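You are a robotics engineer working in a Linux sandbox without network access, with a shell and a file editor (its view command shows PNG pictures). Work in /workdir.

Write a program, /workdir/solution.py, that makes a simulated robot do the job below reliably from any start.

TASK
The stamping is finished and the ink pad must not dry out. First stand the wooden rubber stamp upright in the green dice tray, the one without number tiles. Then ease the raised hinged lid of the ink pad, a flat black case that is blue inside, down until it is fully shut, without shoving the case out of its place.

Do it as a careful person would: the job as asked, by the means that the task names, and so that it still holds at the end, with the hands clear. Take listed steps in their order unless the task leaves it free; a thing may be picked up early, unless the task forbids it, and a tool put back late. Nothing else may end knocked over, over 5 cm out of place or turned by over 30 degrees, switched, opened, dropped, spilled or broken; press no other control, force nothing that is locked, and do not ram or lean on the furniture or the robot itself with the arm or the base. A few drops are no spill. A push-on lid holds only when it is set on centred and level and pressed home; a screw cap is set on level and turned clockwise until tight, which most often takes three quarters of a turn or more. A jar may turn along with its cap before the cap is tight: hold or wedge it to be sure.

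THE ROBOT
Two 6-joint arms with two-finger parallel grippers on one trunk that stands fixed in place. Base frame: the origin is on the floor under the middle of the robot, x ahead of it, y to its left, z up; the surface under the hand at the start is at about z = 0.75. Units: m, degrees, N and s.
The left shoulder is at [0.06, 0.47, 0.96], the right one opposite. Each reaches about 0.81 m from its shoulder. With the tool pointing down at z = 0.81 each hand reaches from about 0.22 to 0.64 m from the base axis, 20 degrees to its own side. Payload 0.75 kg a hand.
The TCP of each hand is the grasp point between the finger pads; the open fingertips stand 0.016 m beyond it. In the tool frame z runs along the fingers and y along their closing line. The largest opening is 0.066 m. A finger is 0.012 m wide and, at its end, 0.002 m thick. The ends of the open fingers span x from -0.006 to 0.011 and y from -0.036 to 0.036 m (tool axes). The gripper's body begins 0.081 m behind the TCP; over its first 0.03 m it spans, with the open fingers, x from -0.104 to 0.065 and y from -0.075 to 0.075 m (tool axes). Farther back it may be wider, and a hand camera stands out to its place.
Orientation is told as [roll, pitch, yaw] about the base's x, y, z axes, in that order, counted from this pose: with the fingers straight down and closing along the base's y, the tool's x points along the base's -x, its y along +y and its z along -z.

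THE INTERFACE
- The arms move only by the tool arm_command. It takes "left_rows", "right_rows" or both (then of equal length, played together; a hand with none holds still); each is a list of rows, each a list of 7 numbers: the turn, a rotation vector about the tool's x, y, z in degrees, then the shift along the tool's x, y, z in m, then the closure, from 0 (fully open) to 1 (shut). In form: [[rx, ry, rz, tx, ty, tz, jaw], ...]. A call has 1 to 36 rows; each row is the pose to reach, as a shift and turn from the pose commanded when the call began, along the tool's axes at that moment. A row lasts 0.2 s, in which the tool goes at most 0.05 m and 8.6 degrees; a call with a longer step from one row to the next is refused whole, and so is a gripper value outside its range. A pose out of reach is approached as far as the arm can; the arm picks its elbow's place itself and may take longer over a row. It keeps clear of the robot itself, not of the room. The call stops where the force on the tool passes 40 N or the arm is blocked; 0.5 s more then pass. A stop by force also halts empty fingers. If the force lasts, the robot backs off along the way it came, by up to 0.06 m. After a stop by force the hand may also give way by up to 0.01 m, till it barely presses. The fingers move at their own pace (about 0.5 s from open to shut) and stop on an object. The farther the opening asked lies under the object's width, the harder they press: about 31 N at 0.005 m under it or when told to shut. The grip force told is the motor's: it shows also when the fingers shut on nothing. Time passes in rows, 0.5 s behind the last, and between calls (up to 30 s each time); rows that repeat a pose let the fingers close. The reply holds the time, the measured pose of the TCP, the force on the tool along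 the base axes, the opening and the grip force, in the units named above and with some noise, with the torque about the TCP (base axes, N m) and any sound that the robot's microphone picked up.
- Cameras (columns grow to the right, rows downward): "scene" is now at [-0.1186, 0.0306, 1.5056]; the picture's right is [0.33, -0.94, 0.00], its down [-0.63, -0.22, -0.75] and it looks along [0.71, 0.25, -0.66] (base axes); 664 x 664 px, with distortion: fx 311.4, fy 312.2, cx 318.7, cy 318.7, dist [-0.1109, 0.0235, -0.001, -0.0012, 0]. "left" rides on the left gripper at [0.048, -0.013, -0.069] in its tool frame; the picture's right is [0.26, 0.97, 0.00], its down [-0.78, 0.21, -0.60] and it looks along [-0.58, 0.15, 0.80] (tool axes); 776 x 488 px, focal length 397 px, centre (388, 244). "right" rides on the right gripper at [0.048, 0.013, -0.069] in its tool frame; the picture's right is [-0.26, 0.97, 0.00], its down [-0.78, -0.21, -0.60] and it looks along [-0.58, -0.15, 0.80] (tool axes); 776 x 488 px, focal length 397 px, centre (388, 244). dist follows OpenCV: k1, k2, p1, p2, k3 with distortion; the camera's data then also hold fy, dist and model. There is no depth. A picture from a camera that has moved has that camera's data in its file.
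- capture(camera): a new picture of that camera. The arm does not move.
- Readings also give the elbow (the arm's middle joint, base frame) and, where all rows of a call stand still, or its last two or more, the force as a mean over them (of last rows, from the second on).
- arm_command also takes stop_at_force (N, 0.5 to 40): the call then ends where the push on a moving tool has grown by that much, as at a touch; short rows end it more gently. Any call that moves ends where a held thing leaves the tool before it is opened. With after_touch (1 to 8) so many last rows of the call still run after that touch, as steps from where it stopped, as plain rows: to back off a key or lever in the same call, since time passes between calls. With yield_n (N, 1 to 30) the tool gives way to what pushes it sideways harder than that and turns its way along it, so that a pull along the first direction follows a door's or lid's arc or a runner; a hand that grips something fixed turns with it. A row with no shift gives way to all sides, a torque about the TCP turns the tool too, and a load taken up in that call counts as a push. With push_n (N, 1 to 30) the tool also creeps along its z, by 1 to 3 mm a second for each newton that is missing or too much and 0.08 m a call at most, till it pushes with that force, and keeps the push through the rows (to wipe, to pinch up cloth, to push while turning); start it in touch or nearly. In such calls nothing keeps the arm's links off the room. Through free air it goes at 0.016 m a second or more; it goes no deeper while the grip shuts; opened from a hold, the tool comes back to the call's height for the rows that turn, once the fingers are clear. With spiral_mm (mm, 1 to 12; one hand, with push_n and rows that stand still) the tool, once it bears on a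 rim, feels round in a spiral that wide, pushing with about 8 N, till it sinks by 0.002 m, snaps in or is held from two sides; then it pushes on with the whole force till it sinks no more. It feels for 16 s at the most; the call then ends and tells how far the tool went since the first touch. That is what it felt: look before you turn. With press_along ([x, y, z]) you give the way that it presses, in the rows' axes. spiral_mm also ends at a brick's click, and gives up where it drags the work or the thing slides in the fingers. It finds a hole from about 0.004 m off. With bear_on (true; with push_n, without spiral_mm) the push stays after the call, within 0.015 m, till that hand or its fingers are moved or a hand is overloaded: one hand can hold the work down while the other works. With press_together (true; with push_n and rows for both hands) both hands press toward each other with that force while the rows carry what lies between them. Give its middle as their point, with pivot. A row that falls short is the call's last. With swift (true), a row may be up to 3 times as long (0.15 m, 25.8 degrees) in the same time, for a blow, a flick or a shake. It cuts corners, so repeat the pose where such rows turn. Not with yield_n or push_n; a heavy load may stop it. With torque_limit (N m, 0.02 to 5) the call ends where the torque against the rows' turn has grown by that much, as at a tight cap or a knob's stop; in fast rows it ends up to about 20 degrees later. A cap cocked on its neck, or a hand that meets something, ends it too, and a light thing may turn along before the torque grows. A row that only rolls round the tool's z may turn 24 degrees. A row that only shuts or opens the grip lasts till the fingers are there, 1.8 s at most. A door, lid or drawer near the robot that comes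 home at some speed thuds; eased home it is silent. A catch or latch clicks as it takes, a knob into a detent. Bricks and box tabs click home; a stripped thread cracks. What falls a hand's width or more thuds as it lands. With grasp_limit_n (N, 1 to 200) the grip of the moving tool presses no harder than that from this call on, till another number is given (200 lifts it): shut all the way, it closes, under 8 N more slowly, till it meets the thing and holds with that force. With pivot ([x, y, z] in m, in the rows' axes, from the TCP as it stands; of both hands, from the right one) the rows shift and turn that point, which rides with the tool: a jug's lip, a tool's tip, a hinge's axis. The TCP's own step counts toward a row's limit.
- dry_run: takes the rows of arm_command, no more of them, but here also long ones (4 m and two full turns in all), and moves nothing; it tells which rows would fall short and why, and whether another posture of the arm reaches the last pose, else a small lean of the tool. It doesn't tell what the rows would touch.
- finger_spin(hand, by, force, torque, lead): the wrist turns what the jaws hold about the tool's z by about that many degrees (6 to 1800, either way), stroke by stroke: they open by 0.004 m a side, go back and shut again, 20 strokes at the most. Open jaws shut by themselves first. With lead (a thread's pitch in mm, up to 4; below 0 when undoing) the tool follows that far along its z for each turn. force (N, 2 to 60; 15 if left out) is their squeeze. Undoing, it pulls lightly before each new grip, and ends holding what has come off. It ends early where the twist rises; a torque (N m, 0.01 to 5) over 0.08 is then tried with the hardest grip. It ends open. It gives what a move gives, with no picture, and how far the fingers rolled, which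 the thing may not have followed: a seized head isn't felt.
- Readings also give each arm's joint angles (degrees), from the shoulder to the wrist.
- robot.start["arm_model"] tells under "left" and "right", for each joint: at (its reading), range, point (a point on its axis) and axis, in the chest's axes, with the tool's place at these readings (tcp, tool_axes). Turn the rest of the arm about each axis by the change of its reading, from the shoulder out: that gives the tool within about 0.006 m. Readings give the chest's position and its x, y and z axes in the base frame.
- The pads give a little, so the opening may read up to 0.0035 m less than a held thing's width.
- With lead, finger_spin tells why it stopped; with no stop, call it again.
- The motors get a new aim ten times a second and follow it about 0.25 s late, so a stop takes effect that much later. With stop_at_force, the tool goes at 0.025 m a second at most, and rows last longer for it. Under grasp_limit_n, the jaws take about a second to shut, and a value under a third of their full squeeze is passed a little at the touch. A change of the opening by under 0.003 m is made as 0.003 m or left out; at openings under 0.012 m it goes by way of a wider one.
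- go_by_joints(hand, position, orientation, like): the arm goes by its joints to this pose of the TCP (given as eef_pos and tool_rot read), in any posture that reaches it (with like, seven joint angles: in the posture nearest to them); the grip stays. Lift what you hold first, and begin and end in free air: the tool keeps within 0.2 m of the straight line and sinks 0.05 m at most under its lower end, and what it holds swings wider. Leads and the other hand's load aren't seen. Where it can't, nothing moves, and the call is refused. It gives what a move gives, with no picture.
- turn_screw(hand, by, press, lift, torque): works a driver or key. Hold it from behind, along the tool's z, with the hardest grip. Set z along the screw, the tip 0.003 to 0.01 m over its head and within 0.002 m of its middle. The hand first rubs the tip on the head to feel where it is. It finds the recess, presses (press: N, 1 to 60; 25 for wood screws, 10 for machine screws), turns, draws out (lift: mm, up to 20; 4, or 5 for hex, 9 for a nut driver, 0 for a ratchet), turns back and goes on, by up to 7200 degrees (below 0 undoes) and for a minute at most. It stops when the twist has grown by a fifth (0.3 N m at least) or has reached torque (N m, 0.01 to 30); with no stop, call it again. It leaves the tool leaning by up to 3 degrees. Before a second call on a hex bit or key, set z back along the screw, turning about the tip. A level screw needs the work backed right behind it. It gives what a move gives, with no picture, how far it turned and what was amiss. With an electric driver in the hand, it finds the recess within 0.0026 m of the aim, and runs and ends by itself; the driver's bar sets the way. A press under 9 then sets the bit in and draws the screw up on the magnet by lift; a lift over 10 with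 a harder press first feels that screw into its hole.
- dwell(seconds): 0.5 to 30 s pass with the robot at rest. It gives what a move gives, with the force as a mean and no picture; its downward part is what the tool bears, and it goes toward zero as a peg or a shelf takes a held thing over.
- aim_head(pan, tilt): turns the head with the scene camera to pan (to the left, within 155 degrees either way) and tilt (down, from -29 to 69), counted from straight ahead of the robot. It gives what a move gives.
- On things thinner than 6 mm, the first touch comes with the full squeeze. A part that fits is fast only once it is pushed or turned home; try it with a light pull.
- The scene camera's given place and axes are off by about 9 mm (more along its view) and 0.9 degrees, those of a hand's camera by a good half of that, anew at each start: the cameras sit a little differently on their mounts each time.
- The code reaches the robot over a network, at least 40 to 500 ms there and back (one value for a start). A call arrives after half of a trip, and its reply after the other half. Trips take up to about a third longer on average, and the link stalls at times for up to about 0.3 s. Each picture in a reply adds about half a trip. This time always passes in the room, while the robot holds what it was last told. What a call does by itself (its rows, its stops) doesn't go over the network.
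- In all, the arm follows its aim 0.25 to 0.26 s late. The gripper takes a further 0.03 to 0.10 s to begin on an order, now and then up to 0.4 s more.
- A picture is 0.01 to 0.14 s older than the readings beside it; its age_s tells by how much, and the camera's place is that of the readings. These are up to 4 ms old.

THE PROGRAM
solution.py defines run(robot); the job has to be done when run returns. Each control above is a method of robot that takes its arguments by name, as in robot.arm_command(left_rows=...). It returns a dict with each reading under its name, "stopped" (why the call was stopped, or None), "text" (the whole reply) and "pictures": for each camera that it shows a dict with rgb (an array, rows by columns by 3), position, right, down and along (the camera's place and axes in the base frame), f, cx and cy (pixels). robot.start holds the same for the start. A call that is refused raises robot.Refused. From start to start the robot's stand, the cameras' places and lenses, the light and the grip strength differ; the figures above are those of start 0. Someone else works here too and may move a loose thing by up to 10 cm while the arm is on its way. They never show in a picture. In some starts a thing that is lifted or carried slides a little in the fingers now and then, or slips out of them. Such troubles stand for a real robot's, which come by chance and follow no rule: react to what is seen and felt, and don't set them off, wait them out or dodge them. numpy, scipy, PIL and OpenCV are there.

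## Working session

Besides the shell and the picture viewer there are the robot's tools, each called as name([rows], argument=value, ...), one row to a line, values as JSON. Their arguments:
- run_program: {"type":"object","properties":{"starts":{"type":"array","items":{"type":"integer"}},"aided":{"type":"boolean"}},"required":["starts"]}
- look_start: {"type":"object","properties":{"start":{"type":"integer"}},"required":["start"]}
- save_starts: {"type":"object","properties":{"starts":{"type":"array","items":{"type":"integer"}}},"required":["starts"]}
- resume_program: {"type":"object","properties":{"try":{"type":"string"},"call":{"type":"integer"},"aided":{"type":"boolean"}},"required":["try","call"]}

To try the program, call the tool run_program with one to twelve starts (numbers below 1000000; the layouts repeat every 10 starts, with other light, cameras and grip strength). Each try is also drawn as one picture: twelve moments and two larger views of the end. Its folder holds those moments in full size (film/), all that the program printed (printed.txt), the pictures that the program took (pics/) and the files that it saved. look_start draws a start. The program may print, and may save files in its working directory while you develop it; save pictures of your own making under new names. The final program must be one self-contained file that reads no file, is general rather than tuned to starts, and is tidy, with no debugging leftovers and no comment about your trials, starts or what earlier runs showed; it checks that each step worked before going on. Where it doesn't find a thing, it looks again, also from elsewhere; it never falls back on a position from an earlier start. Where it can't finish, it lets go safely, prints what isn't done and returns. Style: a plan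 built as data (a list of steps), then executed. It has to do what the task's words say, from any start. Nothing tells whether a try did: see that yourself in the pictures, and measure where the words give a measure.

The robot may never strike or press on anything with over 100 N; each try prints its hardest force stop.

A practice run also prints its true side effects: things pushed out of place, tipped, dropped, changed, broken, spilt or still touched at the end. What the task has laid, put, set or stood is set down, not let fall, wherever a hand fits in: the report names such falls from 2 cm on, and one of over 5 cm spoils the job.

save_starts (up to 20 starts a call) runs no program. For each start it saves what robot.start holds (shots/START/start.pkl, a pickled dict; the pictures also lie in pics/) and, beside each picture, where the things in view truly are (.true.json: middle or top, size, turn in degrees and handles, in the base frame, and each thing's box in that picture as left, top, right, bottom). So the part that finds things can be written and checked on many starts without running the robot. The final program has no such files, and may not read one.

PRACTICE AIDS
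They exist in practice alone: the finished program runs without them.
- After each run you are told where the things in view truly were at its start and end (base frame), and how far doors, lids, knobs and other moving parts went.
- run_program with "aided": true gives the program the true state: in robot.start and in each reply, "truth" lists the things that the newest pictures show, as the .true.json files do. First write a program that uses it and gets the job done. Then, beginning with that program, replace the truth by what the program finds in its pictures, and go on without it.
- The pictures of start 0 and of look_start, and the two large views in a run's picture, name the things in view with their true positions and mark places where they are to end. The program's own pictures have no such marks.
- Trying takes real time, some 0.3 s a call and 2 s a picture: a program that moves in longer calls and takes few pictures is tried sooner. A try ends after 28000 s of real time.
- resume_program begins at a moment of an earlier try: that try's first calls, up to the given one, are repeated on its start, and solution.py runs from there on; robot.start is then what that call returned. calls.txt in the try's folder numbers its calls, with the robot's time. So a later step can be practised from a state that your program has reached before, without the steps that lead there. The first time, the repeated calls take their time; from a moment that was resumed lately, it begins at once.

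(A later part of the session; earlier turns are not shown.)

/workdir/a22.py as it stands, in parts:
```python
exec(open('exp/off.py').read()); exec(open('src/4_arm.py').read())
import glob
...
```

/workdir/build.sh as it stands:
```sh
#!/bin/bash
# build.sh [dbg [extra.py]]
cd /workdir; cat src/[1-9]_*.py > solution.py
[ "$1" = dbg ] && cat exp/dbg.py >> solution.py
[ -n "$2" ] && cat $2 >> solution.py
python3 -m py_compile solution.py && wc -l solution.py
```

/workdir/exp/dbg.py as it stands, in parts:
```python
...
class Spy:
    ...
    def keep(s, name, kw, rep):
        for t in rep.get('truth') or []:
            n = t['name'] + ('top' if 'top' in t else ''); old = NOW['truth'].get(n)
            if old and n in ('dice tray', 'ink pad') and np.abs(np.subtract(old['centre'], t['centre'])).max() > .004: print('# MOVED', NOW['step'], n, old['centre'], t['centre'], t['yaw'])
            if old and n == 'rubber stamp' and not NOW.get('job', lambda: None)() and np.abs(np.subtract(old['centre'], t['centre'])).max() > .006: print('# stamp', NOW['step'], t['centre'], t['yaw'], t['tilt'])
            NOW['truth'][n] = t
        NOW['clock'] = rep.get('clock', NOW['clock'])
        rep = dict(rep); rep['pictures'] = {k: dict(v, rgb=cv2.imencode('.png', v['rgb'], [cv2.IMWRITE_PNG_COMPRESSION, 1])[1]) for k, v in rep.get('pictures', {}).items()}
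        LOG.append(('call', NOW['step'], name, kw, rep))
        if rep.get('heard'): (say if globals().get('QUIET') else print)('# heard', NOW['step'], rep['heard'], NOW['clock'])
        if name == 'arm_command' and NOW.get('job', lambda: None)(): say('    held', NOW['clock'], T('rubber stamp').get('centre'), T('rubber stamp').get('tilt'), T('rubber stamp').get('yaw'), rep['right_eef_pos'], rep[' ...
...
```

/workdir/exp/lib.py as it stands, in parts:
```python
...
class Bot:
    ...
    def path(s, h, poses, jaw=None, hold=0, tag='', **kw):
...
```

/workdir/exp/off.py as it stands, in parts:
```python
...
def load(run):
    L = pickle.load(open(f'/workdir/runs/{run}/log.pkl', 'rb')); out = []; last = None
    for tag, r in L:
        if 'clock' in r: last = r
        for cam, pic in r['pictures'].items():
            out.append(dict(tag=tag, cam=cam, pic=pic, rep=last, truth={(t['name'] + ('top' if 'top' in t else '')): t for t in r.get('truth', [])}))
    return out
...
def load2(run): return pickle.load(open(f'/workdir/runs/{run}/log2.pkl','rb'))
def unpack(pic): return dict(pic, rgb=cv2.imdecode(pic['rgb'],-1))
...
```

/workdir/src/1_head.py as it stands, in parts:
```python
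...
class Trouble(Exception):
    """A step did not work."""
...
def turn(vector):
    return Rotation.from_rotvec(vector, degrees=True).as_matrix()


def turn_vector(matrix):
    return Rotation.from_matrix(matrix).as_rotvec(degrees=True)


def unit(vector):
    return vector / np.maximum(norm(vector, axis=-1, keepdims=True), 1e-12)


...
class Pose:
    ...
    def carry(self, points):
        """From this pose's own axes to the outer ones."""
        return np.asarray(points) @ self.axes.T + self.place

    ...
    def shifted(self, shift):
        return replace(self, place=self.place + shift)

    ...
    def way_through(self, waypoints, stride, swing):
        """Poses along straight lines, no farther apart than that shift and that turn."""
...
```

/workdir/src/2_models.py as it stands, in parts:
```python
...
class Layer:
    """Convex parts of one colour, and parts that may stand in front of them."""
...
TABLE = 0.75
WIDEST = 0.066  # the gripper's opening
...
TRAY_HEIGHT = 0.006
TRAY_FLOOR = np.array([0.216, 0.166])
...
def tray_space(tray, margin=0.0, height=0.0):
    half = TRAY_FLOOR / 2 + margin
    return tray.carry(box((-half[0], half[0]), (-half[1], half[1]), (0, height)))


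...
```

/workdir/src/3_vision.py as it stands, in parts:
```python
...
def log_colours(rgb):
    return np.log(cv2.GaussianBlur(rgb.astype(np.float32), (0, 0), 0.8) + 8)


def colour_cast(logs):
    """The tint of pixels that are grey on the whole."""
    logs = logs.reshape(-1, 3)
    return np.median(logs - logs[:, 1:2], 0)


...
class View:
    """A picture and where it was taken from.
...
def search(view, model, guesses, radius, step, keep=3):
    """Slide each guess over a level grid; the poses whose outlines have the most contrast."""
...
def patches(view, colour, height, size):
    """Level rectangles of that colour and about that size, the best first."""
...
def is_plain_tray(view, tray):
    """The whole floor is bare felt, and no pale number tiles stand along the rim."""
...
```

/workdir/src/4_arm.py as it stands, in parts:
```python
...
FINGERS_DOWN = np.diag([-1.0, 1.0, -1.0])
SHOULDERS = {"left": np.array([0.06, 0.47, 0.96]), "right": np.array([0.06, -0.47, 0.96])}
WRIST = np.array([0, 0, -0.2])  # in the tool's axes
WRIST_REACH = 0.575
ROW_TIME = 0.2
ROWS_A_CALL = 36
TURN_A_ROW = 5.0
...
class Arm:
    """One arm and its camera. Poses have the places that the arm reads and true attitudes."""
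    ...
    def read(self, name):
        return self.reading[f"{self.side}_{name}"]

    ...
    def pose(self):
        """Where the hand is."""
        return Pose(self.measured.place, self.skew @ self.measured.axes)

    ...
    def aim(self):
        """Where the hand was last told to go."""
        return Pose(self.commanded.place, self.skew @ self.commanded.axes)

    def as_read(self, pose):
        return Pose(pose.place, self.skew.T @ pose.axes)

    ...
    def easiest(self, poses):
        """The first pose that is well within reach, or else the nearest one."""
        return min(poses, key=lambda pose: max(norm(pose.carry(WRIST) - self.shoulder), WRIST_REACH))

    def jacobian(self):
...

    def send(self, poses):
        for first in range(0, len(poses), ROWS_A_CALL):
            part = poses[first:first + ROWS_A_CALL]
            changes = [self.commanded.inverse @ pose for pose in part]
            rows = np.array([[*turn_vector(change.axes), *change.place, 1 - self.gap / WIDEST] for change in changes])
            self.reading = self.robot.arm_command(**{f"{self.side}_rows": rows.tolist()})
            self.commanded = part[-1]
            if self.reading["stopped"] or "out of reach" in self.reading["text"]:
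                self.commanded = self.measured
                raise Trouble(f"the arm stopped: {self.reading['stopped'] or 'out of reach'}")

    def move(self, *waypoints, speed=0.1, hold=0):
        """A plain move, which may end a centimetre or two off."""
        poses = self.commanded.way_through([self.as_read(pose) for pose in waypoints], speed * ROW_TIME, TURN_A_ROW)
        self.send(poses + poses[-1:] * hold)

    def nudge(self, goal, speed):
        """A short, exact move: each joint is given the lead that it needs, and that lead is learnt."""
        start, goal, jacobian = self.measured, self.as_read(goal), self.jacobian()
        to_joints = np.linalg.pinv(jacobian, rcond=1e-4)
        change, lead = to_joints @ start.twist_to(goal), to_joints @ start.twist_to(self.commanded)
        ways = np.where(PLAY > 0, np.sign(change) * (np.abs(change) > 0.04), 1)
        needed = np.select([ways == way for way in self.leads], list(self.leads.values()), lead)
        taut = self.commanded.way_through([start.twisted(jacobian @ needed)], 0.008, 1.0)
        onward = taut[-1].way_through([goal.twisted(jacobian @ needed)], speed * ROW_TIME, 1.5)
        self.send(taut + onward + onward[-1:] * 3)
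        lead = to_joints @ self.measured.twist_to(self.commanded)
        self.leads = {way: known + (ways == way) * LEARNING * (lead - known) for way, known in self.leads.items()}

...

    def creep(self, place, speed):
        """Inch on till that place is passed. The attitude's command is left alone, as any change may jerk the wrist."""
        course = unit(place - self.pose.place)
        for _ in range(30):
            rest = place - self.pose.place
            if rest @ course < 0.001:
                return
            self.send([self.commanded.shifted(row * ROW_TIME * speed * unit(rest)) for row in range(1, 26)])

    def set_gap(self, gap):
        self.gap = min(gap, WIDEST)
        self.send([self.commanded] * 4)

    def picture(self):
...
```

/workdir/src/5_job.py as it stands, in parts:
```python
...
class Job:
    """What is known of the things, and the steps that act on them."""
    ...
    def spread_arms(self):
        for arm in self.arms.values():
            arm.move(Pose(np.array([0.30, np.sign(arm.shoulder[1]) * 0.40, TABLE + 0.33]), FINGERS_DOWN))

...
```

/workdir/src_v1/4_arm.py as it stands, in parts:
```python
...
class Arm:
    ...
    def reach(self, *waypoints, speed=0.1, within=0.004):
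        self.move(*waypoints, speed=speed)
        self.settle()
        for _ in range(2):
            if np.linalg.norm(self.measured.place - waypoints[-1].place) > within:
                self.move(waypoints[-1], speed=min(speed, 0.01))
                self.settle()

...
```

```bash
cd /workdir && cat > a27.py <<'E'
import pickle,sys,numpy as np
np.set_printoptions(precision=3,suppress=True,linewidth=200)
L=pickle.load(open(f'runs/{sys.argv[1]}/log2.pkl','rb'))
n=0
for e in L:
    if e[0]!='call': continue
    _,step,name,kw,rep=e
    if name=='start': print({k:(v if k not in('pictures','truth','text','arm_model') else '') for k,v in rep.items()}); continue
    n+=1
    if 'out of reach' in rep.get('text','') or rep.get('stopped'):
        rows=np.array(kw['right_rows'])
        print(n,step,len(rows),rows[-1]); print(rep['text'][:1200]); print([k for k in rep]); print()
E
python3 a27.py 027_start54 | cut -c1-900 | head -90
```

```text
{'stopped': None, 'text': '', 'clock': 0.0, 'left_eef_pos': [0.3266, 0.1382, 1.0516], 'left_tool_rot': [0.6, 0.4, 0.0], 'left_wrist_force': [-0.9, -0.4, -0.1], 'left_wrist_torque': [0.0, -0.04, -0.04], 'left_gripper_width': 0.066, 'left_gripper_force': 0.0, 'left_joint angles': [51.2, 13.6, 0.0, 73.7, 0.0, 93.4, 51.2], 'left_elbow': [0.141, 0.37, 1.2379], 'right_eef_pos': [0.334, -0.1175, 1.0131], 'right_tool_rot': [-0.6, 0.5, 0.0], 'right_wrist_force': [0.7, 0.5, 0.0], 'right_wrist_torque': [-0.01, -0.01, 0.02], 'right_gripper_width': 0.066, 'right_gripper_force': 0.0, 'right_joint angles': [52.2, 18.1, 0.0, 74.5, 0.0, 88.2, 52.1], 'right_elbow': [0.152, -0.352, 1.2271], 'chest position': [-0.0001, -0.0002, 0.9601], 'chest axes': [[1.0, -0.0002, 0.0], [0.0002, 1.0, 0.0], [0.0, 0.0, 1.0]], 'head pan, tilt': [9.5, 50.8], 'truth': '', 'pictures':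 '', 'arm_model': ''}
102 carry the stamp over the tray 23 [-6.613 -2.253 -7.017 -0.122  0.17   0.088  1.   ]
clock: 157.8
left_eef_pos: [0.2984, 0.401, 1.0801]
left_tool_rot: [-0.7, 0.2, 0.2]
left_wrist_force: [-1.1, -0.4, 0.0]
left_wrist_torque: [-0.05, -0.02, -0.02]
left_gripper_width: 0.066
left_gripper_force: 0.1
left_joint angles: [15.5, -20.9, 0.0, 107.4, 0.8, 93.5, 15.8]
left_elbow: [0.011, 0.4837, 1.2621]
right_eef_pos: [0.3535, 0.1735, 0.9182]
right_tool_rot: [4.8, -34.8, 55.7]
right_wrist_force: [-8.8, -20.1, -2.7]
right_wrist_torque: [0.23, -0.11, 0.01]
right_gripper_width: 0.0264
right_gripper_force: 32.9
right_joint angles: [65.8, 63.7, 0.0, 18.2, -1.1, 63.0, 8.7]
right_elbow: [0.1812, -0.201, 1.0392]
right hand out of reach, approached as far as the arm can: row 19 (row 19: the arm is stretched; short by 0.005 m and 0.0 degrees)
right joints allow a turn about the tool's z of: [160.0, -180.0]
chest position: [-0.0001, -0.0002, 0.9601]
chest axes: [[1.0, 0.0, 0.0], [0.0, 1.0, 0.0], [0.0, 0.0, 1.0]]
head pan, tilt: [0.1, 55.0]
['stopped', 'text', 'clock', 'left_eef_pos', 'left_tool_rot', 'left_wrist_force', 'left_wrist_torque', 'left_gripper_width', 'left_gripper_force', 'left_joint angles', 'left_elbow', 'right_eef_pos', 'right_tool_rot', 'right_wrist_force', 'right_wrist_torque', 'right_gripper_width', 'right_gripper_force', 'right_joint angles', 'right_elbow', 'right hand out of reach, approached as far as the arm can', "right joints allow a turn about the tool's z of", 'chest position', 'chest axes', 'head pan, tilt', 'truth', 'pictures']

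104 carry the stamp over the tray 4 [-0.     0.     0.    -0.012  0.001 -0.018  1.   ]
clock: 159.7
left_eef_pos: [0.2984, 0.401, 1.0801]
left_tool_rot: [-0.7, 0.2, 0.2]
left_wrist_force: [0.7, -0.4, 0.3]
left_wrist_torque: [-0.02, -0.01, -0.05]
left_gripper_width: 0.066
left_gripper_force: 0.1
left_joint angles: [15.5, -20.9, 0.0, 107.4, 0.8, 93.5, 15.8]
left_elbow: [0.011, 0.4837, 1.2621]
right_eef_pos: [0.3529, 0.1741, 0.9242]
right_tool_rot: [4.8, -34.9, 55.7]
right_wrist_force: [2.0, 2.1, -0.7]
right_wrist_torque: [-0.32, 0.14, -0.04]
right_gripper_width: 0.0264
right_gripper_force: 32.1
right_joint angles: [65.8, 66.3, 0.0, 12.0, -1.0, 66.6, 8.6]
right_elbow: [0.1822, -0.1978, 1.026]
right hand out of reach, approached as far as the arm can: row 2 (row 2: the arm is stretched; short by 0.011 m and 0.0 degrees)
right joints allow a turn about the tool's z of: [160.0, -180.0]
chest position: [-0.0001, -0.0002, 0.9601]
chest axes: [[1.0, 0.0, 0.0], [0.0, 1.0, 0.0], [0.0, 0.0, 1.0]]
head pan, tilt: [0.1, 55.0]
['stopped', 'text', 'clock', 'left_eef_pos', 'left_tool_rot', 'left_wrist_force', 'left_wrist_torque', 'left_gripper_width', 'left_gripper_force', 'left_joint angles', 'left_elbow', 'right_eef_pos', 'right_tool_rot', 'right_wrist_force', 'right_wrist_torque', 'right_gripper_width', 'right_gripper_force', 'right_joint angles', 'right_elbow', 'right hand out of reach, approached as far as the arm can', "right joints allow a turn about the tool's z of", 'chest position', 'chest axes', 'head pan, tilt', 'truth', 'pictures']

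138 put a finger on each side of the lid 17 [ -0.762 -27.209  -0.004  -0.117   0.057   0.018   0.   ]
clock: 226.4
left_eef_pos: [0.2985, 0.4008, 1.0799]
left_tool_rot: [-0.7, 0.1, 0.2]
left_wrist_force: [0.4, -0.7, 0.2]
left_wrist_torque: [0.01, 0.0, 0.01]
left_gripper_width: 0.066
left_gripper_force: 0.0
left_joint angles: [15.5, -20.9, 0.0, 107.4, 0.8, 93.5, 15.8]
left_elbow: [0.01, 0.4841, 1.2609]
right_eef_pos: [0.4493, 0.0334, 0.8905]
right_tool_rot: [1.7, -20.9, -3.6]
right_wrist_force: [-7.1, -12.3, 0.2]
right_wrist_torque: [0.33, -0.03, 0.09]
right_gripper_width: 0.066
right_gripper_force: 0.1
right_joint angles: [57.6, 65.6, 0.0, 15.3, -17.3, 87.3, 59.8]
right_elbow: [0.2189, -0.218, 1.0299]
right hand out of reach, approached as far as the arm can: row 16 (row 16: the arm is stretched; short by 0.005 m and 1.0 degrees)
right joints allow a turn about the tool's z of: [110.0, -230.0]
chest position: [-0.0001, -0.0002, 0.9601]
chest axes: [[1.0, 0.0, 0.0], [0.0, 1.0, 0.0], [0.0, 0.0, 1.0]]
head pan, tilt: [0.1, 55.0]
['stopped', 'text', 'clock', 'left_eef_pos', 'left_tool_rot', 'left_wrist_force', 'left_wrist_torque', 'left_gripper_width', 'left_gripper_force', 'left_joint angles', 'left_elbow', 'right_eef_pos', 'right_tool_rot', 'right_wrist_force', 'right_wrist_torque', 'right_gripper_width', 'right_gripper_force', 'right_joint angles', 'right_elbow', 'right hand out of reach, approached as far as the arm can', "right joints allow a turn about the tool's z of", 'chest position', 'chest axes', 'head pan, tilt', 'truth', 'pictures']

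140 put a finger on each side of the lid 2 [ 0.     0.     0.    -0.007  0.001 -0.018  0.   ]
clock: 228.9
left_eef_pos: [0.2985, 0.4008, 1.0799]
left_tool_rot: [-0.7, 0.1, 0.2]
left_wrist_force: [-0.1, -0.2, 0.7]
left_wrist_torque: [0.02, -0.01, 0.05]
left_gripper_width: 0.066
left_gripper_force: 0.0
left_joint angles: [15.5, -20.9, 0.0, 107.4, 0.8, 93.5, 15.8]
left_elbow: [0.01, 0.4841, 1.2609]
right_eef_pos: [0.4495, 0.0324, 0.8855]
right_tool_rot: [1.0, -20.7, -3.2]
right_wrist_force: [0.6, 1.2, -4.2]
right_wrist_torque: [-0.22, 0.28, -0.05]
```

```bash
cd /workdir && cat > exp/e18.py <<'E'

def _run(robot):
    job = Job(robot); job.spread_arms(); arm = job.arms['right']
    for d in (0.0, 0.2, 0.28, 0.30, 0.31, 0.32, 0.33, 0.34, 0.36):
        goal = Pose(np.array([0.30 + d, -0.40, 0.95]), FINGERS_DOWN)
        poses = arm.commanded.way_through([goal], 0.02, 5)
        ch = [arm.commanded.inverse @ p for p in poses]
        rows = [[*turn_vector(c.axes), *c.place, 0] for c in ch]
        r = robot.dry_run(right_rows=np.array(rows).tolist())
        print(d, round(norm(goal.carry(WRIST) - arm.shoulder), 4), list(r) if d in (0, .36) else '', r['text'][:300])
    print(robot.start['arm_model']['right'])
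    goal = Pose(np.array([0.12, -0.1, 0.82]), FINGERS_DOWN)
    poses = arm.commanded.way_through([goal], 0.02, 5)
    ch = [arm.commanded.inverse @ p for p in poses]
    r = robot.dry_run(right_rows=np.array([[*turn_vector(c.axes), *c.place, 0] for c in ch]).tolist()); print(r)
E
./build.sh dbg exp/e18.py
cat > a28.py <<'E'
import pickle,sys,glob,numpy as np
sys.path.insert(0,'.')
src=''.join(open(f).read() for f in sorted(glob.glob('src/[1-9]_*.py')))
exec(src)
for run_ in sys.argv[1:]:
    L=pickle.load(open(f'runs/{run_}/log2.pkl','rb'))
    def meas(rep): return Pose(np.array(rep['right_eef_pos']),Rotation.from_euler('xyz',rep['right_tool_rot'],degrees=True).as_matrix()@FINGERS_DOWN)
    cmd=None; leads=[]; reach={}; n=0
    for e in L:
        if e[0]!='call': continue
        _,step,name,kw,rep=e; n+=1
        if name=='start': cmd=meas(rep); continue
        if name=='arm_command' and 'right_rows' in kw:
            rows=np.array(kw['right_rows'])
            for r in rows:
                p=cmd@Pose(r[3:6],turn(r[:3])); reach[step[:9]]=max(reach.get(step[:9],0),norm(p.carry(WRIST)-SHOULDERS['right']))
            cmd=p
            if len(rows)==25 and 'ease' in step: leads.append(norm(cmd.place-meas(rep).place))
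    print(run_,n,'creeps',len(leads),'max lead %.1f'%(max(leads,default=0)*1e3),{k:round(v,3) for k,v in reach.items() if v>.565})
E
python3 a28.py $(ls runs | grep -E '^02[357]_')
```

```text
1071 solution.py
023_start31 156 creeps 42 max lead 7.9 {'carry the': np.float64(0.586), 'stand the': np.float64(0.587)}
023_start32 155 creeps 42 max lead 6.5 {}
023_start33 155 creeps 40 max lead 7.7 {'carry the': np.float64(0.586), 'stand the': np.float64(0.586)}
023_start34 156 creeps 42 max lead 6.6 {'move the ': np.float64(0.577), 'carry the': np.float64(0.583), 'stand the': np.float64(0.582), 'see that ': np.float64(0.568), 'put a fin': np.float64(0.578), 'tip the l': np.float64(0.575)}
023_start35 163 creeps 40 max lead 5.7 {'carry the': np.float64(0.577), 'stand the': np.float64(0.577)}
023_start36 154 creeps 39 max lead 5.5 {'carry the': np.float64(0.566), 'stand the': np.float64(0.565)}
023_start37 153 creeps 36 max lead 7.4 {'carry the': np.float64(0.581), 'stand the': np.float64(0.58)}
023_start38 162 creeps 41 max lead 7.4 {'move the ': np.float64(0.579), 'carry the': np.float64(0.583), 'stand the': np.float64(0.584), 'see that ': np.float64(0.57), 'put a fin': np.float64(0.578), 'tip the l': np.float64(0.577)}
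025_start31 151 creeps 37 max lead 7.8 {'carry the': np.float64(0.586), 'stand the': np.float64(0.585)}
025_start35 161 creeps 41 max lead 5.5 {'carry the': np.float64(0.578), 'stand the': np.float64(0.577)}
025_start39 150 creeps 38 max lead 6.4 {'carry the': np.float64(0.576), 'stand the': np.float64(0.576)}
025_start40 152 creeps 35 max lead 8.4 {'move the ': np.float64(0.574), 'carry the': np.float64(0.585), 'stand the': np.float64(0.585), 'see that ': np.float64(0.565), 'put a fin': np.float64(0.578), 'tip the l': np.float64(0.577)}
025_start41 152 creeps 36 max lead 6.1 {'carry the': np.float64(0.575), 'stand the': np.float64(0.575)}
025_start43 150 creeps 35 max lead 7.6 {'carry the': np.float64(0.591), 'stand the': np.float64(0.59)}
027_start51 224 creeps 36 max lead 6.2 {'carry the': np.float64(0.597), 'stand the': np.float64(0.597)}
027_start52 229 creeps 37 max lead 6.0 {}
027_start53 226 creeps 35 max lead 6.5 {'find the ': np.float64(0.586), 'carry the': np.float64(0.586), 'stand the': np.float64(0.575), 'put a fin': np.float64(0.567)}
027_start54 279 creeps 67 max lead 103.6 {'move the ': np.float64(0.576), 'find the ': np.float64(0.649), 'carry the': np.float64(0.612), 'stand the': np.float64(0.588), 'see that ': np.float64(0.598), 'put a fin': np.float64(0.621), 'tip the l': np.float64(0.609)}
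027_start55 245 creeps 35 max lead 7.4 {'carry the': np.float64(0.583), 'stand the': np.float64(0.582)}
027_start56 219 creeps 35 max lead 7.6 {'find the ': np.float64(0.579), 'carry the': np.float64(0.579)}
```

run_program(starts=[0], aided=true)

```text
start 0: the program ran to its end; ended at 8 s after 12 calls; force stops 0; side effects: none; picture: runs/028_start0/film.png
truly, at the start (base frame, m): rubber stamp middle [0.37, -0.04, 0.801], turned 0.0 degrees; dice tray top [0.4, 0.17, 0.756], turned -2.0 degrees; ink pad lid middle [0.37, 0.014, 0.792], turned to 111.3 degrees (shut 0.0, open 150.0); dice tray middle [0.4, 0.17, 0.769], turned 0.0 degrees; ink pad middle [0.37, -0.04, 0.756], turned 0.0 degrees; blue die middle [0.662, 0.158, 0.759], turned -85.0 degrees; blue die middle [0.661, 0.177, 0.759], turned -82.0 degrees; pen cap middle [0.65, 0.274, 0.756], turned 77.0 degrees; folded card leaf middle [0.651, 0.303, 0.764], turned to 0.6 degrees (shut -50.0, open 120.0); dice tower middle [0.38, -0.51, 0.865], turned -90.0 degrees; folded card middle [0.658, 0.301, 0.75], turned -104.0 degrees; black sketch pen middle [0.659, 0.331, 0.755], turned 77.0 degrees
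truly, at the end (base frame, m): rubber stamp middle [0.37, -0.04, 0.801], turned 0.0 degrees; dice tray top [0.4, 0.17, 0.756], turned -2.0 degrees; ink pad lid middle [0.37, 0.014, 0.792], turned to 111.3 degrees (shut 0.0, open 150.0); dice tower middle [0.38, -0.51, 0.865], turned -90.0 degrees; dice tray middle [0.4, 0.17, 0.769], turned 0.0 degrees; score pad middle [0.3, -0.662, 0.754], turned -93.0 degrees; coin middle [0.435, -0.622, 0.751], turned -10.0 degrees; coin middle [0.41, -0.65, 0.751], turned -90.0 degrees; sand glass middle [0.5, -0.67, 0.812], turned -90.0 degrees; coin middle [0.422, -0.682, 0.751], turned -50.0 degrees
truly, parts that move: ink pad lid turns from 0 (shut) to 150 (open) degrees: 111.3 at the start, 111.3 to 111.3 on the way, 111.3 at the end; folded card leaf turns from -50 (shut) to 120 (open) degrees: 0.6 at the start, 0.6 to 0.6 on the way, 0.6 at the end
nge': [[-175.0, 175.0], [-104.0, 70.0], [0.0, 0.0], [2.0, 178.0], [-175.0, 175.0], [-105.0, 126.0], [-175.0, 175.0]], 'point': [[0.06, -0.47, -0.0481], [0.06, -0.47, 0.0], [0.06, -0.47, 0.0], [0.1242, -0.3926, 0.2888], [0.2519, -0.2387, 0.283], [0.3157, -0.1618, 0.2801], [0.3148, -0.1627, 0.1754]], 'axis': [[0.0, 0.0, 1.0], [-0.7696, 0.6385, 0.0], [0.0, 0.0, 0.0], [-0.7696, 0.6385, 0.0], [0.6382, 0.7693, -0.0292], [-0.7696, 0.6385, 0.0012], [-0.0088, -0.0088, -0.9999]], 'slides': [False, False, False, False, False, False, False], 'tcp': [0.314, -0.1635, 0.0804], 'tool_axes': [[-1.0, -0.0018, 0.008], [-0.0019, 1.0, -0.0088], [-0.008, -0.0088, -0.9999]]}
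{'stopped': None, 'text': "right hand would fall short: row 20, 21, 22 (row 20: the arm would meet the robot's body; short by 0.007 m and 0.0 degrees; no clear posture reaches the last pose from here)", 'right hand would fall short': "row 20, 21, 22 (row 20: the arm would meet the robot's body; short by 0.007 m and 0.0 degrees; no clear posture reaches the last pose from here)", 'truth': [{'name': 'rubber stamp', 'centre': [0.37, -0.04, 0.801], 'size': [0.062, 0.032, 0.078], 'yaw': 0.0, 'tilt': 0, 'foot_top_z': [0.762, 0.84], 'handles': [[0.37, -0.04, 0.823]]}, {'name': 'dice tray', 'top': [0.4, 0.17, 0.756], 'size': [0.2, 0.15], 'yaw': -2.0}, {'name': 'ink pad lid', 'centre': [0.37, 0.014, 0.792], 'handles': [[0.37, 0.028, 0.828]], 'moves': 'turns', 'axis': [-1.0, 0.0, 0.0], 'pivot': [0.37, -0.003, 0.759], 'now': 111.3, 'shut_open': [0.0, 150.0]}, {'name': 'dice tower', 'centre': [0.38, -0.51, 0.865], 'size': [0.112, 0.27, 0.23], 'yaw': -90.0, 'tilt': 0, 'foot_top_z': [0.75, 0.98]}, {'name': 'dice tray', 'centre': [0.4, 0.17, 0.769], 'size': [0.24, 0.19, 0.038], 'yaw': 0.0, 'tilt': 0, 'foot_top_z': [0.75, 0.788]}, {'name': 'score pad', 'centre': [0.3, -0.662, 0.754], 'size': [0.105, 0.148, 0.008], 'yaw': -93.0, 'tilt': 0, 'foot_top_z': [0.75, 0.758]}, {'name': 'coin', 'centre': [0.435, -0.622, 0.751], 'size': [0.024, 0.024, 0.002], 'yaw': -10.0, 'tilt': 0, 'foot_top_z': [0.75, 0.752]}, {'name': 'coin', 'centre': [0.41, -0.65, 0.751], 'size': [0.024, 0.024, 0.002], 'yaw': -90.0, 'tilt': 0, 'foot_top_z': [0.75, 0.752]}, {'name': 'sand glass', 'centre': [0.5, -0.67, 0.812], 'size': [0.056, 0.056, 0.125], 'yaw': -90.0, 'tilt': 0, 'foot_top_z': [0.75, 0.875]}, {'name': 'coin', 'centre': [0.422, -0.682, 0.751], 'size': [0.024, 0.024, 0.002], 'yaw': -50.0, 'tilt': 0, 'foot_top_z':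 [0.75, 0.752]}], 'pictures': {}}
```

```bash
cd /workdir && cut -c1-420 runs/028_start0/printed.txt | head -10
```

```text
0.0 0.314 ['stopped', 'text', 'every row is in reach', 'truth', 'pictures'] every row is in reach
0.2 0.4844  every row is in reach
0.28 0.558  every row is in reach
0.3 0.5767  every row is in reach
0.31 0.5861  every row is in reach
0.32 0.5955  every row is in reach
0.33 0.6049  every row is in reach
0.34 0.6143  right hand would fall short: row 19 (row 19: the arm is stretched; short by 0.013 m and 0.0 degrees; no clear posture reaches the last pose from here; it does with the tool turned by [21.0, -21.0, 0.0] degrees about the base axes)
0.36 0.6332 ['stopped', 'text', 'right hand would fall short', 'truth', 'pictures'] right hand would fall short: row 19, 20 (row 19: the arm is stretched; short by 0.018 m and 0.0 degrees; no clear posture reaches the last pose from here; it does with the tool turned by [21.0, -21.0, 0.0] degrees about the base axes)
{'at': [50.32, 7.98, 0.0, 83.7, 0.07, 89.04, 50.17], 'range': [[-175.0, 175.0], [-104.0, 70.0], [0.0, 0.0], [2.0, 178.0], [-175.0, 175.0], [-105.0, 126.0], [-175.0, 175.0]], 'point': [[0.06, -0.47, -0.0481], [0.06, -0.47, 0.0], [0.06, -0.47, 0.0], [0.1242, -0.3926, 0.2888], [0.2519, -0.2387, 0.283], [0.3157, -0.1618, 0.2801], [0.3148, -0.1627, 0.1754]], 'axis': [[0.0, 0.0, 1.0], [-0.7696, 0.6385, 0.0], [0.0, 0.0, 0.0
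```

```bash
cd /workdir && python3 - <<'E'
import re
p='src/4_arm.py'; s=open(p).read()
s=s.replace('''WRIST_REACH = 0.575
''','''EASY_REACH, FULL_REACH = 0.575, 0.596  # from the shoulder to the wrist
''')
s=s.replace('''self.shoulder), WRIST_REACH))
''','''self.shoulder), EASY_REACH))

    def pulled_in(self, pose):
        """That pose, shifted level toward the shoulder as far as is needed to reach it."""
        outward = pose.carry(WRIST) - self.shoulder
        excess = norm(outward[:2]) - np.sqrt(max(FULL_REACH ** 2 - outward[2] ** 2, 0))
        return pose.shifted(-max(excess, 0) * unit(outward * [1, 1, 0]))
''')
old=s[s.index('    def send(self, poses):'):s.index('    def nudge(')]
new='''    def send(self, poses):
        for first in range(0, len(poses), ROWS_A_CALL):
            part = poses[first:first + ROWS_A_CALL]
            changes = [self.commanded.inverse @ pose for pose in part]
            rows = np.array([[*turn_vector(change.axes), *change.place, 1 - self.gap / WIDEST] for change in changes])
            order = {f"{self.side}_rows": rows.tolist()}
            if "fall short" in self.robot.dry_run(**order)["text"]:
                raise Trouble("the way is out of the arm's reach")
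            self.reading = self.robot.arm_command(**order)
            self.commanded = part[-1]
            if self.reading["stopped"]:
                self.commanded = self.measured
                raise Trouble(f"the arm stopped: {self.reading['stopped']}")

    def move(self, *waypoints, speed=0.1, hold=0):
        """A plain move, which may end a centimetre or two off."""
        way = self.commanded.way_through([self.as_read(pose) for pose in waypoints], speed * ROW_TIME, TURN_A_ROW)
        self.send([self.pulled_in(pose) for pose in way + way[-1:] * hold])

'''
s=s.replace(old,new)
old=s[s.index('    def creep('):s.index('    def set_gap(')]
new='''    def creep(self, place, speed):
        """Inch on till that place is passed or the hand is held up.

        The attitude's command is left alone, as any change of it may jerk the wrist.
        """
        course = unit(place - self.pose.place)
        for _ in range(30):
            rest = place - self.pose.place
            if rest @ course < 0.001 or norm(self.aim.place - self.pose.place) > 0.018:
                return
            self.send([self.commanded.shifted(row * ROW_TIME * speed * unit(rest)) for row in range(1, 26)])

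'''
s=s.replace(old,new)
open(p,'w').write(s)
E
sed -i "s/        LOG.append(('call', NOW\['step'\], name, kw, rep))/        if name != 'dry_run': LOG.append(('call', NOW['step'], name, kw, rep))/" exp/dbg.py
./build.sh dbg exp/e17.py
```

```text
1091 solution.py
```

run_program(starts=[54,58,64], aided=true)

```text
start 54: the program ran to its end; ended at 561 s after 421 calls; force stops 0; side effects: none; picture: runs/029_start54/film.png
truly, at the start (base frame, m): rubber stamp middle [0.37, -0.04, 0.801], turned 0.0 degrees; dice tray top [0.4, 0.17, 0.756], turned -2.0 degrees; ink pad lid middle [0.37, 0.014, 0.792], turned to 111.3 degrees (shut 0.0, open 150.0); ink pad middle [0.37, -0.04, 0.756], turned 0.0 degrees; dice tray middle [0.4, 0.17, 0.769], turned 0.0 degrees; dice tower middle [0.38, -0.51, 0.865], turned -90.0 degrees; blue die middle [0.662, 0.158, 0.759], turned -86.0 degrees; blue die middle [0.661, 0.177, 0.759], turned -83.0 degrees
truly, at the end (base frame, m): rubber stamp middle [0.35, 0.155, 0.795], turned 4.0 degrees; dice tray top [0.4, 0.17, 0.756], turned -2.0 degrees; ink pad lid middle [0.37, -0.039, 0.764], turned to -0.0 degrees (shut 0.0, open 150.0); ink pad middle [0.37, -0.039, 0.756], turned 0.0 degrees; dice tray middle [0.4, 0.17, 0.769], turned 0.0 degrees; blue die middle [0.662, 0.158, 0.759], turned -86.0 degrees; blue die middle [0.661, 0.177, 0.759], turned -83.0 degrees; card box right tab middle [0.724, -0.106, 0.76], turned to 80.0 degrees (shut 90.0, open 95.0); card box tongue middle [0.744, -0.086, 0.769], turned to -7.0 degrees (shut 0.0, open 95.0); card box flap middle [0.743, -0.085, 0.758], turned to 37.0 degrees (shut 0.0, open 90.0)
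truly, parts that move: ink pad lid turns from 0 (shut) to 150 (open) degrees: 111.3 at the start, 0 to 111.5 on the way, -0 at the end; card box right tab turns from 90 (shut) to 95 (open) degrees: 80 at the start, 80 to 80 on the way, 80 at the end; card box tongue turns from 0 (shut) to 95 (open) degrees: -7 at the start, -7 to -7 on the way, -7 at the end; card box flap turns from 0 (shut) to 90 (open) degrees: 37 at the start, 37 to 37 on the way, 37 at the end; folded card leaf turns from -50 (shut) to 120 (open) degrees: 0.6 at the start, 0.6 to 0.6 on the way, 0.6 at the end
# FAKE pad [-21. -17.]
Could not measure the ink pad: the ink pad has been moved meanwhile
# FAKE stamp [ 12. -26.]
# FAKE slip
Could not carry the stamp over the tray: the stamp's knob is not between the fingers
# FAKE tray [-7. 33.]
Could not carry the stamp over the tray: the tray is no longer where it was seen
# FAKE pad [96. 12.]
Could not put a finger on each side of the lid: the way is out of the arm's reach
The stamp stands in the tray and the ink pad is shut.

start 58: the program ran to its end; ended at 638 s after 433 calls; force stops 0; side effects: none; picture: runs/029_start58/film.png
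truly, at the start (base frame, m): rubber stamp middle [0.37, -0.04, 0.801], turned 0.0 degrees; dice tray top [0.4, 0.17, 0.756], turned -2.0 degrees; ink pad lid middle [0.37, 0.014, 0.792], turned to 111.3 degrees (shut 0.0, open 150.0); dice tray middle [0.4, 0.17, 0.769], turned 0.0 degrees; ink pad middle [0.37, -0.04, 0.756], turned 0.0 degrees; pen cap middle [0.651, 0.274, 0.756], turned 77.0 degrees; blue die middle [0.661, 0.177, 0.759], turned -83.0 degrees; folded card leaf middle [0.651, 0.303, 0.764], turned to 0.6 degrees (shut -50.0, open 120.0); blue die middle [0.662, 0.158, 0.759], turned -86.0 degrees; folded card middle [0.658, 0.301, 0.75], turned -104.0 degrees; black sketch pen middle [0.659, 0.331, 0.755], turned 77.0 degrees; playing card middle [0.757, 0.166, 0.771], turned -83.0 degrees; playing card middle [0.757, 0.166, 0.771], turned -83.0 degrees; playing card middle [0.756, 0.166, 0.769], turned -83.0 degrees; playing card middle [0.756, 0.166, 0.766], turned -83.0 degrees; playing card middle [0.755, 0.167, 0.761], turned -83.0 degrees
truly, at the end (base frame, m): rubber stamp middle [0.372, 0.152, 0.795], turned 8.0 degrees; dice tray top [0.4, 0.17, 0.756], turned -2.0 degrees; ink pad lid middle [0.37, -0.038, 0.764], turned to -0.0 degrees (shut 0.0, open 150.0); ink pad middle [0.37, -0.038, 0.756], turned 1.0 degrees; dice tray middle [0.4, 0.17, 0.769], turned 0.0 degrees; blue die middle [0.662, 0.158, 0.759], turned -86.0 degrees; blue die middle [0.661, 0.177, 0.759], turned -83.0 degrees; card box right tab middle [0.724, -0.106, 0.76], turned to 80.0 degrees (shut 90.0, open 95.0); card box tongue middle [0.744, -0.086, 0.769], turned to -7.0 degrees (shut 0.0, open 95.0); card box flap middle [0.743, -0.085, 0.758],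 turned to 37.0 degrees (shut 0.0, open 90.0)
truly, parts that move: ink pad lid turns from 0 (shut) to 150 (open) degrees: 111.3 at the start, -0 to 111.4 on the way, -0 at the end; folded card leaf turns from -50 (shut) to 120 (open) degrees: 0.6 at the start, 0.6 to 0.6 on the way, 0.6 at the end; card box right tab turns from 90 (shut) to 95 (open) degrees: 80 at the start, 80 to 80 on the way, 80 at the end; card box tongue turns from 0 (shut) to 95 (open) degrees: -7 at the start, -7 to -7 on the way, -7 at the end; card box flap turns from 0 (shut) to 90 (open) degrees: 37 at the start, 37 to 37 on the way, 37 at the end
# FAKE pad [21.  5.]
Could not measure the ink pad: the ink pad has been moved meanwhile
# FAKE stamp [-14. -27.]
# FAKE slip
Could not carry the stamp over the tray: the stamp's knob is not between the fingers
# FAKE tray [-4. 44.]
Could not carry the stamp over the tray: the tray is no longer where it was seen
# FAKE pad [25. 73.]
Could not put a finger on each side of the lid: the way is out of the arm's reach
The stamp stands in the tray and the ink pad is shut.

start 64: the program ran to its end; ended at 547 s after 418 calls; force stops 0; side effects: none; picture: runs/029_start64/film.png
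truly, at the start (base frame, m): rubber stamp middle [0.37, -0.04, 0.801], turned 0.0 degrees; dice tray top [0.4, 0.17, 0.756], turned -2.0 degrees; ink pad lid middle [0.37, 0.014, 0.792], turned to 111.3 degrees (shut 0.0, open 150.0); dice tray middle [0.4, 0.17, 0.769], turned 0.0 degrees; ink pad middle [0.37, -0.04, 0.756], turned 0.0 degrees; blue die middle [0.661, 0.177, 0.759], turned -83.0 degrees; blue die middle [0.662, 0.158, 0.759], turned -86.0 degrees; pen cap middle [0.651, 0.274, 0.756], turned 77.0 degrees; folded card leaf middle [0.651, 0.303, 0.764], turned to 0.6 degrees (shut -50.0, open 120.0)
truly, at the end (base frame, m): rubber stamp middle [0.341, 0.164, 0.795], turned 9.0 degrees; dice tray top [0.4, 0.17, 0.756], turned -2.0 degrees; ink pad lid middle [0.37, -0.039, 0.764], turned to -0.0 degrees (shut 0.0, open 150.0); ink pad middle [0.37, -0.039, 0.756], turned 0.0 degrees; dice tray middle [0.4, 0.17, 0.769], turned 0.0 degrees; blue die middle [0.662, 0.158, 0.759], turned -86.0 degrees; blue die middle [0.661, 0.177, 0.759], turned -83.0 degrees; card box right tab middle [0.724, -0.106, 0.76], turned to 80.0 degrees (shut 90.0, open 95.0); card box tongue middle [0.744, -0.086, 0.769], turned to -7.0 degrees (shut 0.0, open 95.0); card box flap middle [0.743, -0.085, 0.758], turned to 37.0 degrees (shut 0.0, open 90.0); pen cap middle [0.651, 0.274, 0.756], turned 77.0 degrees
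truly, parts that move: ink pad lid turns from 0 (shut) to 150 (open) degrees: 111.3 at the start, -0 to 111.3 on the way, -0 at the end; folded card leaf turns from -50 (shut) to 120 (open) degrees: 0.6 at the start, 0.6 to 0.6 on the way, 0.6 at the end; card box right tab turns from 90 (shut) to 95 (open) degrees: 80 at the start, 80 to 80 on the way, 80 at the end; card box tongue turns from 0 (shut) to 95 (open) degrees: -7 at the start, -7 to -7 on the way, -7 at the end; card box flap turns from 0 (shut) to 90 (open) degrees: 37 at the start, 37 to 37 on the way, 37 at the end
# FAKE pad [ 24. -70.]
Could not measure the ink pad: the ink pad has been moved meanwhile
# FAKE stamp [-11.  23.]
# FAKE slip
Could not carry the stamp over the tray: the stamp's knob is not between the fingers
# FAKE tray [-25.   5.]
# FAKE pad [ 19. -40.]
Could not put a finger on each side of the lid: the ink pad is no longer where it was seen
The stamp stands in the tray and the ink pad is shut.
```

```bash
cd /workdir && cat exp/off.py && grep -h "  tray" runs/02[3579]_*/dbg.txt | head -30 && cat > a29.py <<'E'
import pickle,sys,cv2,numpy as np
rows=[]
for r in sys.argv[1:]:
    L=pickle.load(open(f'runs/{r}/log2.pkl','rb')); ims=[]
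    for e in L:
        if e[0]=='call' and e[2]=='capture' and 'scene' in e[4]['pictures'] and e[1].split()[0] in('carry','stand') or (e[0]=='call' and e[2]=='capture' and e[1]=='find the tray'):
            im=cv2.imdecode(e[4]['pictures']['scene']['rgb'],1)[150:400,130:400,::-1]; ims.append(cv2.resize(im,None,fx=1.4,fy=1.4))
    rows.append(np.hstack(ims[-3:]))
cv2.imwrite('view/m.png',np.vstack(rows))
E
python3 a29.py 025_start31 025_start40
```

```text
import pickle,glob,sys,time
for f in sorted(glob.glob('/workdir/src/[123]_*.py')): exec(open(f).read())
np.set_printoptions(precision=4, suppress=True, linewidth=170)
DOWN=np.diag([-1.,1,-1])
def toolR(rpy): return Rotation.from_euler('xyz', rpy, degrees=True).as_matrix() @ DOWN
def load(run):
    L = pickle.load(open(f'/workdir/runs/{run}/log.pkl', 'rb')); out = []; last = None
    for tag, r in L:
        if 'clock' in r: last = r
        for cam, pic in r['pictures'].items():
            out.append(dict(tag=tag, cam=cam, pic=pic, rep=last, truth={(t['name'] + ('top' if 'top' in t else '')): t for t in r.get('truth', [])}))
    return out
def draw(view, model, pose, skew=None, im=None, rgb=None):
    v=view.skewed(view.skew if skew is None else skew)
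    if im is None: im=(255*(rgb/255.)**.7).astype(np.uint8).copy()
    for layer,c in zip(model(pose),[(255,255,0),(0,255,255),(255,0,255)]):
        o=trace(v,layer)
        for p in v.project(o.points(layer)): cv2.circle(im,(int(p[0]*16),int(p[1]*16)),12,c,-1,cv2.LINE_AA,4)
    return im
def show(ims,cols=2,scale=.8,name='view/m.png'):
    ims=list(ims)
    while len(ims)%cols: ims.append(ims[0]*0)
    M=np.vstack([np.hstack(ims[i:i+cols]) for i in range(0,len(ims),cols)])
    cv2.imwrite('/workdir/'+name, cv2.resize(M[...,::-1],None,fx=scale,fy=scale,interpolation=cv2.INTER_AREA if scale<1 else cv2.INTER_CUBIC))
def load2(run): return pickle.load(open(f'/workdir/runs/{run}/log2.pkl','rb'))
def unpack(pic): return dict(pic, rgb=cv2.imdecode(pic['rgb'],-1))
def meas(rep,h='right'): return Pose(np.array(rep[h+'_eef_pos']),toolR(rep[h+'_tool_rot']))
def views(run):
    """(index, step, view, rgb, previous pad fit, next fit, truth, reading) for each hand picture after calibration"""
    L=load2(run); cal=[e[3] for e in L if e[0]=='cal'][-1]; mount=Pose(*cal['mount']); told=Pose(*cal['told'])
    pad=None; skew=np.eye(3); rep=None; truth={}; out=[]; seen=False
    for i,(kind,step,name,kw,r) in enumerate(L):
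        if kind=='cal': seen=True
        if kind=='fit' and 'pad' in name and kw['ok']: pad=Pose(kw['place'],kw['axes'],kw['lid']); skew=kw['skew']
        if kind!='call': continue
        for t in r.get('truth') or []: truth[t['name']+('top' if 'top' in t else '')]=t
        if 'clock' in r: rep=r
        if seen and 'right' in r['pictures']:
            p=unpack(r['pictures']['right'])
            v=View(p,camera_pose(p)@told.inverse,mount,skew,cal['cast'],finger_parts(rep['right_gripper_width'],0,.06))
            out.append(dict(i=i,step=step,view=v,rgb=p['rgb'],pad=pad,fit=L[i+1][3] if L[i+1][0]=='fit' else None,truth=dict(truth),rep=rep))
    return out
  tray [367.2 119.3 751.6] [ 0.   0.  -0.2] [0.35, 0.12, 0.756]
  tray [410.3  73.6 753.8] [ 0.   0.  -0.2] [0.4, 0.07, 0.756]
  tray [414.5 120.8 752.3] [0.  0.  0.2] [0.4, 0.12, 0.756]
  tray [406.4 172.1 755. ] [ 0.   0.  -0.2] [0.4, 0.17, 0.756]
  tray [366.6 110.1 752.8] [ 0.   0.  -0.1] [0.35, 0.12, 0.756]
  tray [411.3  68.8 752.5] [0.  0.  0.2] [0.4, 0.07, 0.756]
  tray [411.7 119.1 753.1] [ 0.   0.  -0.1] [0.4, 0.12, 0.756]
  tray [417.8 176.4 753.3] [ 0.   0.  -0.2] [0.4, 0.17, 0.756]
  tray [367.5 119.  751.6] [ 0.   0.  -0.2] [0.35, 0.12, 0.756]
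  tray [367.1 110.2 752.9] [ 0.   0.  -0.1] [0.35, 0.12, 0.756]
  tray [359.9 125.3 750.9] [0. 0. 0.] [0.35, 0.12, 0.756]
  tray [409.2 170.1 753.9] [0.  0.  0.4] [0.4, 0.17, 0.756]
  tray [360.7 107.7 751.1] [0.  0.  0.5] [0.35, 0.12, 0.756]
  tray [414.1 122.7 751.4] [ 0.   0.  -0.3] [0.4, 0.12, 0.756]
  tray [364.1 111.3 751.4] [0.  0.  0.3] [0.35, 0.12, 0.756]
  tray [364.  111.3 751.4] [0.  0.  0.2] [0.35, 0.12, 0.756]
  tray [406.6  60.7 753.6] [0.  0.  0.2] [0.4, 0.07, 0.756]
  tray [406.5  60.7 753.6] [ 0.  0. -0.] [0.4, 0.07, 0.756]
  tray [407.  110.6 752.9] [0.  0.  0.5] [0.4, 0.12, 0.756]
  tray [406.9 110.7 752.9] [0.  0.  0.6] [0.4, 0.12, 0.756]
  tray [406.9 110.7 752.9] [0.  0.  0.6] [0.4, 0.12, 0.756]
  tray [415.8 178.2 750.4] [ 0.   0.  -0.4] [0.4, 0.17, 0.756]
  tray [415.8 178.4 750.4] [ 0.   0.  -0.2] [0.4, 0.17, 0.756]
  tray [415.8 178.3 750.4] [ 0.   0.  -0.4] [0.4, 0.17, 0.756]
  tray [366.3 116.2 753.5] [0.  0.  0.2] [0.35, 0.12, 0.756]
  tray [366.3 116.2 753.5] [0.  0.  0.2] [0.35, 0.12, 0.756]
  tray [366.3 116.2 753.5] [0.  0.  0.2] [0.35, 0.12, 0.756]
  tray [415.3  67.2 755. ] [ 0.   0.  -0.3] [0.4, 0.07, 0.756]
  tray [415.3  67.2 755. ] [ 0.   0.  -0.3] [0.4, 0.07, 0.756]
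  tray [415.2  67.2 755. ] [ 0.   0.  -0.3] [0.4, 0.07, 0.756]
```

View /workdir/view/m.png

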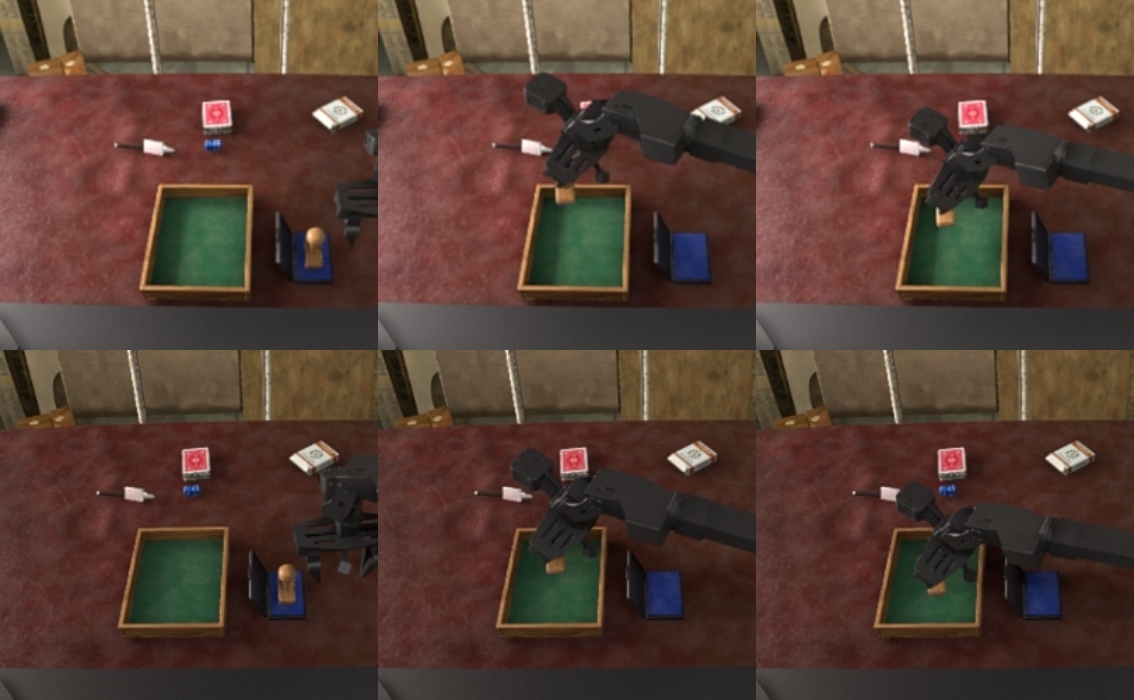

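```bash
cd /workdir && cat > a30.py <<'E'
exec(open('exp/off.py').read())
def felt(tray): return [Layer("green", [tray_space(tray)], [])]
for r in sys.argv[1:]:
    try: L=load2(r)
    except Exception: continue
    tray=None; out=[]
    for e in L:
        if e[0]=='call' and e[2]=='capture' and 'scene' in e[4]['pictures']:
            p=unpack(e[4]['pictures']['scene']); v=View(p,cast=colour_cast(log_colours(p['rgb'])))
            if e[1]=='find the tray':
                tray=next(t for t in patches(v,'green',TABLE+TRAY_HEIGHT,TRAY_FLOOR) if is_plain_tray(v,t))
            if tray and e[1].split()[0] in('carry','stand','find'):
                t0=time.time()
                out.append(np.round((search(v,felt,[tray],.1,.004)[0].place-tray.place)[:2]*1e3).astype(int).tolist())
    print(r,out[:7])
E
python3 a30.py $(ls runs | grep -E '^02[3-79]_')
```

```text
023_start31 [[4, 0], [4, 0], [4, 0]]
023_start32 [[4, 0], [4, 0], [4, 0]]
023_start33 [[0, 0], [0, 0], [4, 0]]
023_start34 [[4, 0], [8, 0], [8, 0]]
023_start35 [[4, 0], [4, 0], [4, 0]]
023_start36 [[0, 0], [4, 0], [4, 0]]
023_start37 [[4, 0], [4, 0], [4, 0]]
023_start38 [[0, 0], [4, 0], [4, 0]]
024_start31 [[4, 0], [4, 0], [4, 0]]
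024_start34 [[4, 0], [8, 0], [4, 0]]
024_start35 [[4, 0], [4, 0], [8, 0]]
024_start37 [[4, 0], [4, 0], [8, 0]]
024_start39 [[0, 0], [4, 0], [4, 0]]
024_start40 [[4, 0], [4, 0], [4, 0]]
024_start41 [[4, 0], [4, 0], [8, 0]]
024_start42 [[0, 0], [4, 0], [4, 0]]
024_start43 [[0, 0], [0, 0], [0, 0]]
024_start44 [[0, 0], [4, 0], [4, 0]]
025_start31 [[4, 0], [4, 0], [4, 0]]
025_start35 [[0, 0], [4, 0], [4, 0]]
025_start39 [[4, 0], [4, 0], [4, 0]]
025_start40 [[4, 0], [4, 0], [4, 0]]
025_start41 [[4, 0], [4, 0], [8, 0]]
025_start43 [[0, 0], [0, 0], [4, 0]]
026_start45 [[4, 0], [4, 0], [4, 0]]
026_start46 [[4, 0], [4, 0], [4, 0]]
026_start47 [[0, 0], [0, 0], [4, 0], [0, 0], [0, 0], [4, 0]]
026_start48 [[4, 0], [4, 0], [4, 0]]
026_start49 [[4, 0], [8, 0], [8, 0]]
026_start50 [[0, 0], [4, 0], [4, 0]]
027_start51 [[4, 0], [4, 0], [4, 0], [4, 0]]
027_start52 [[8, 0], [8, 0], [12, 0], [12, 0]]
027_start53 [[4, 0], [4, 0], [8, 0], [4, 0], [4, 0], [8, 0]]
027_start54 [[0, 0], [0, 0], [0, 0], [4, 0], [4, 0]]
027_start55 [[4, 0], [4, 0], [4, 0], [4, 0], [4, 0], [4, 0]]
027_start56 [[4, 0], [4, 0], [4, 0], [4, 0], [4, 0], [4, 0]]
029_start54 [[4, 0], [4, 0], [4, 0], [4, 0], [4, 0], [4, 0]]
029_start58 [[4, 0], [4, 0], [4, 0], [4, 0], [4, 0], [4, 0]]
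029_start64 [[4, 0], [4, 0], [8, 0], [8, 0]]
```

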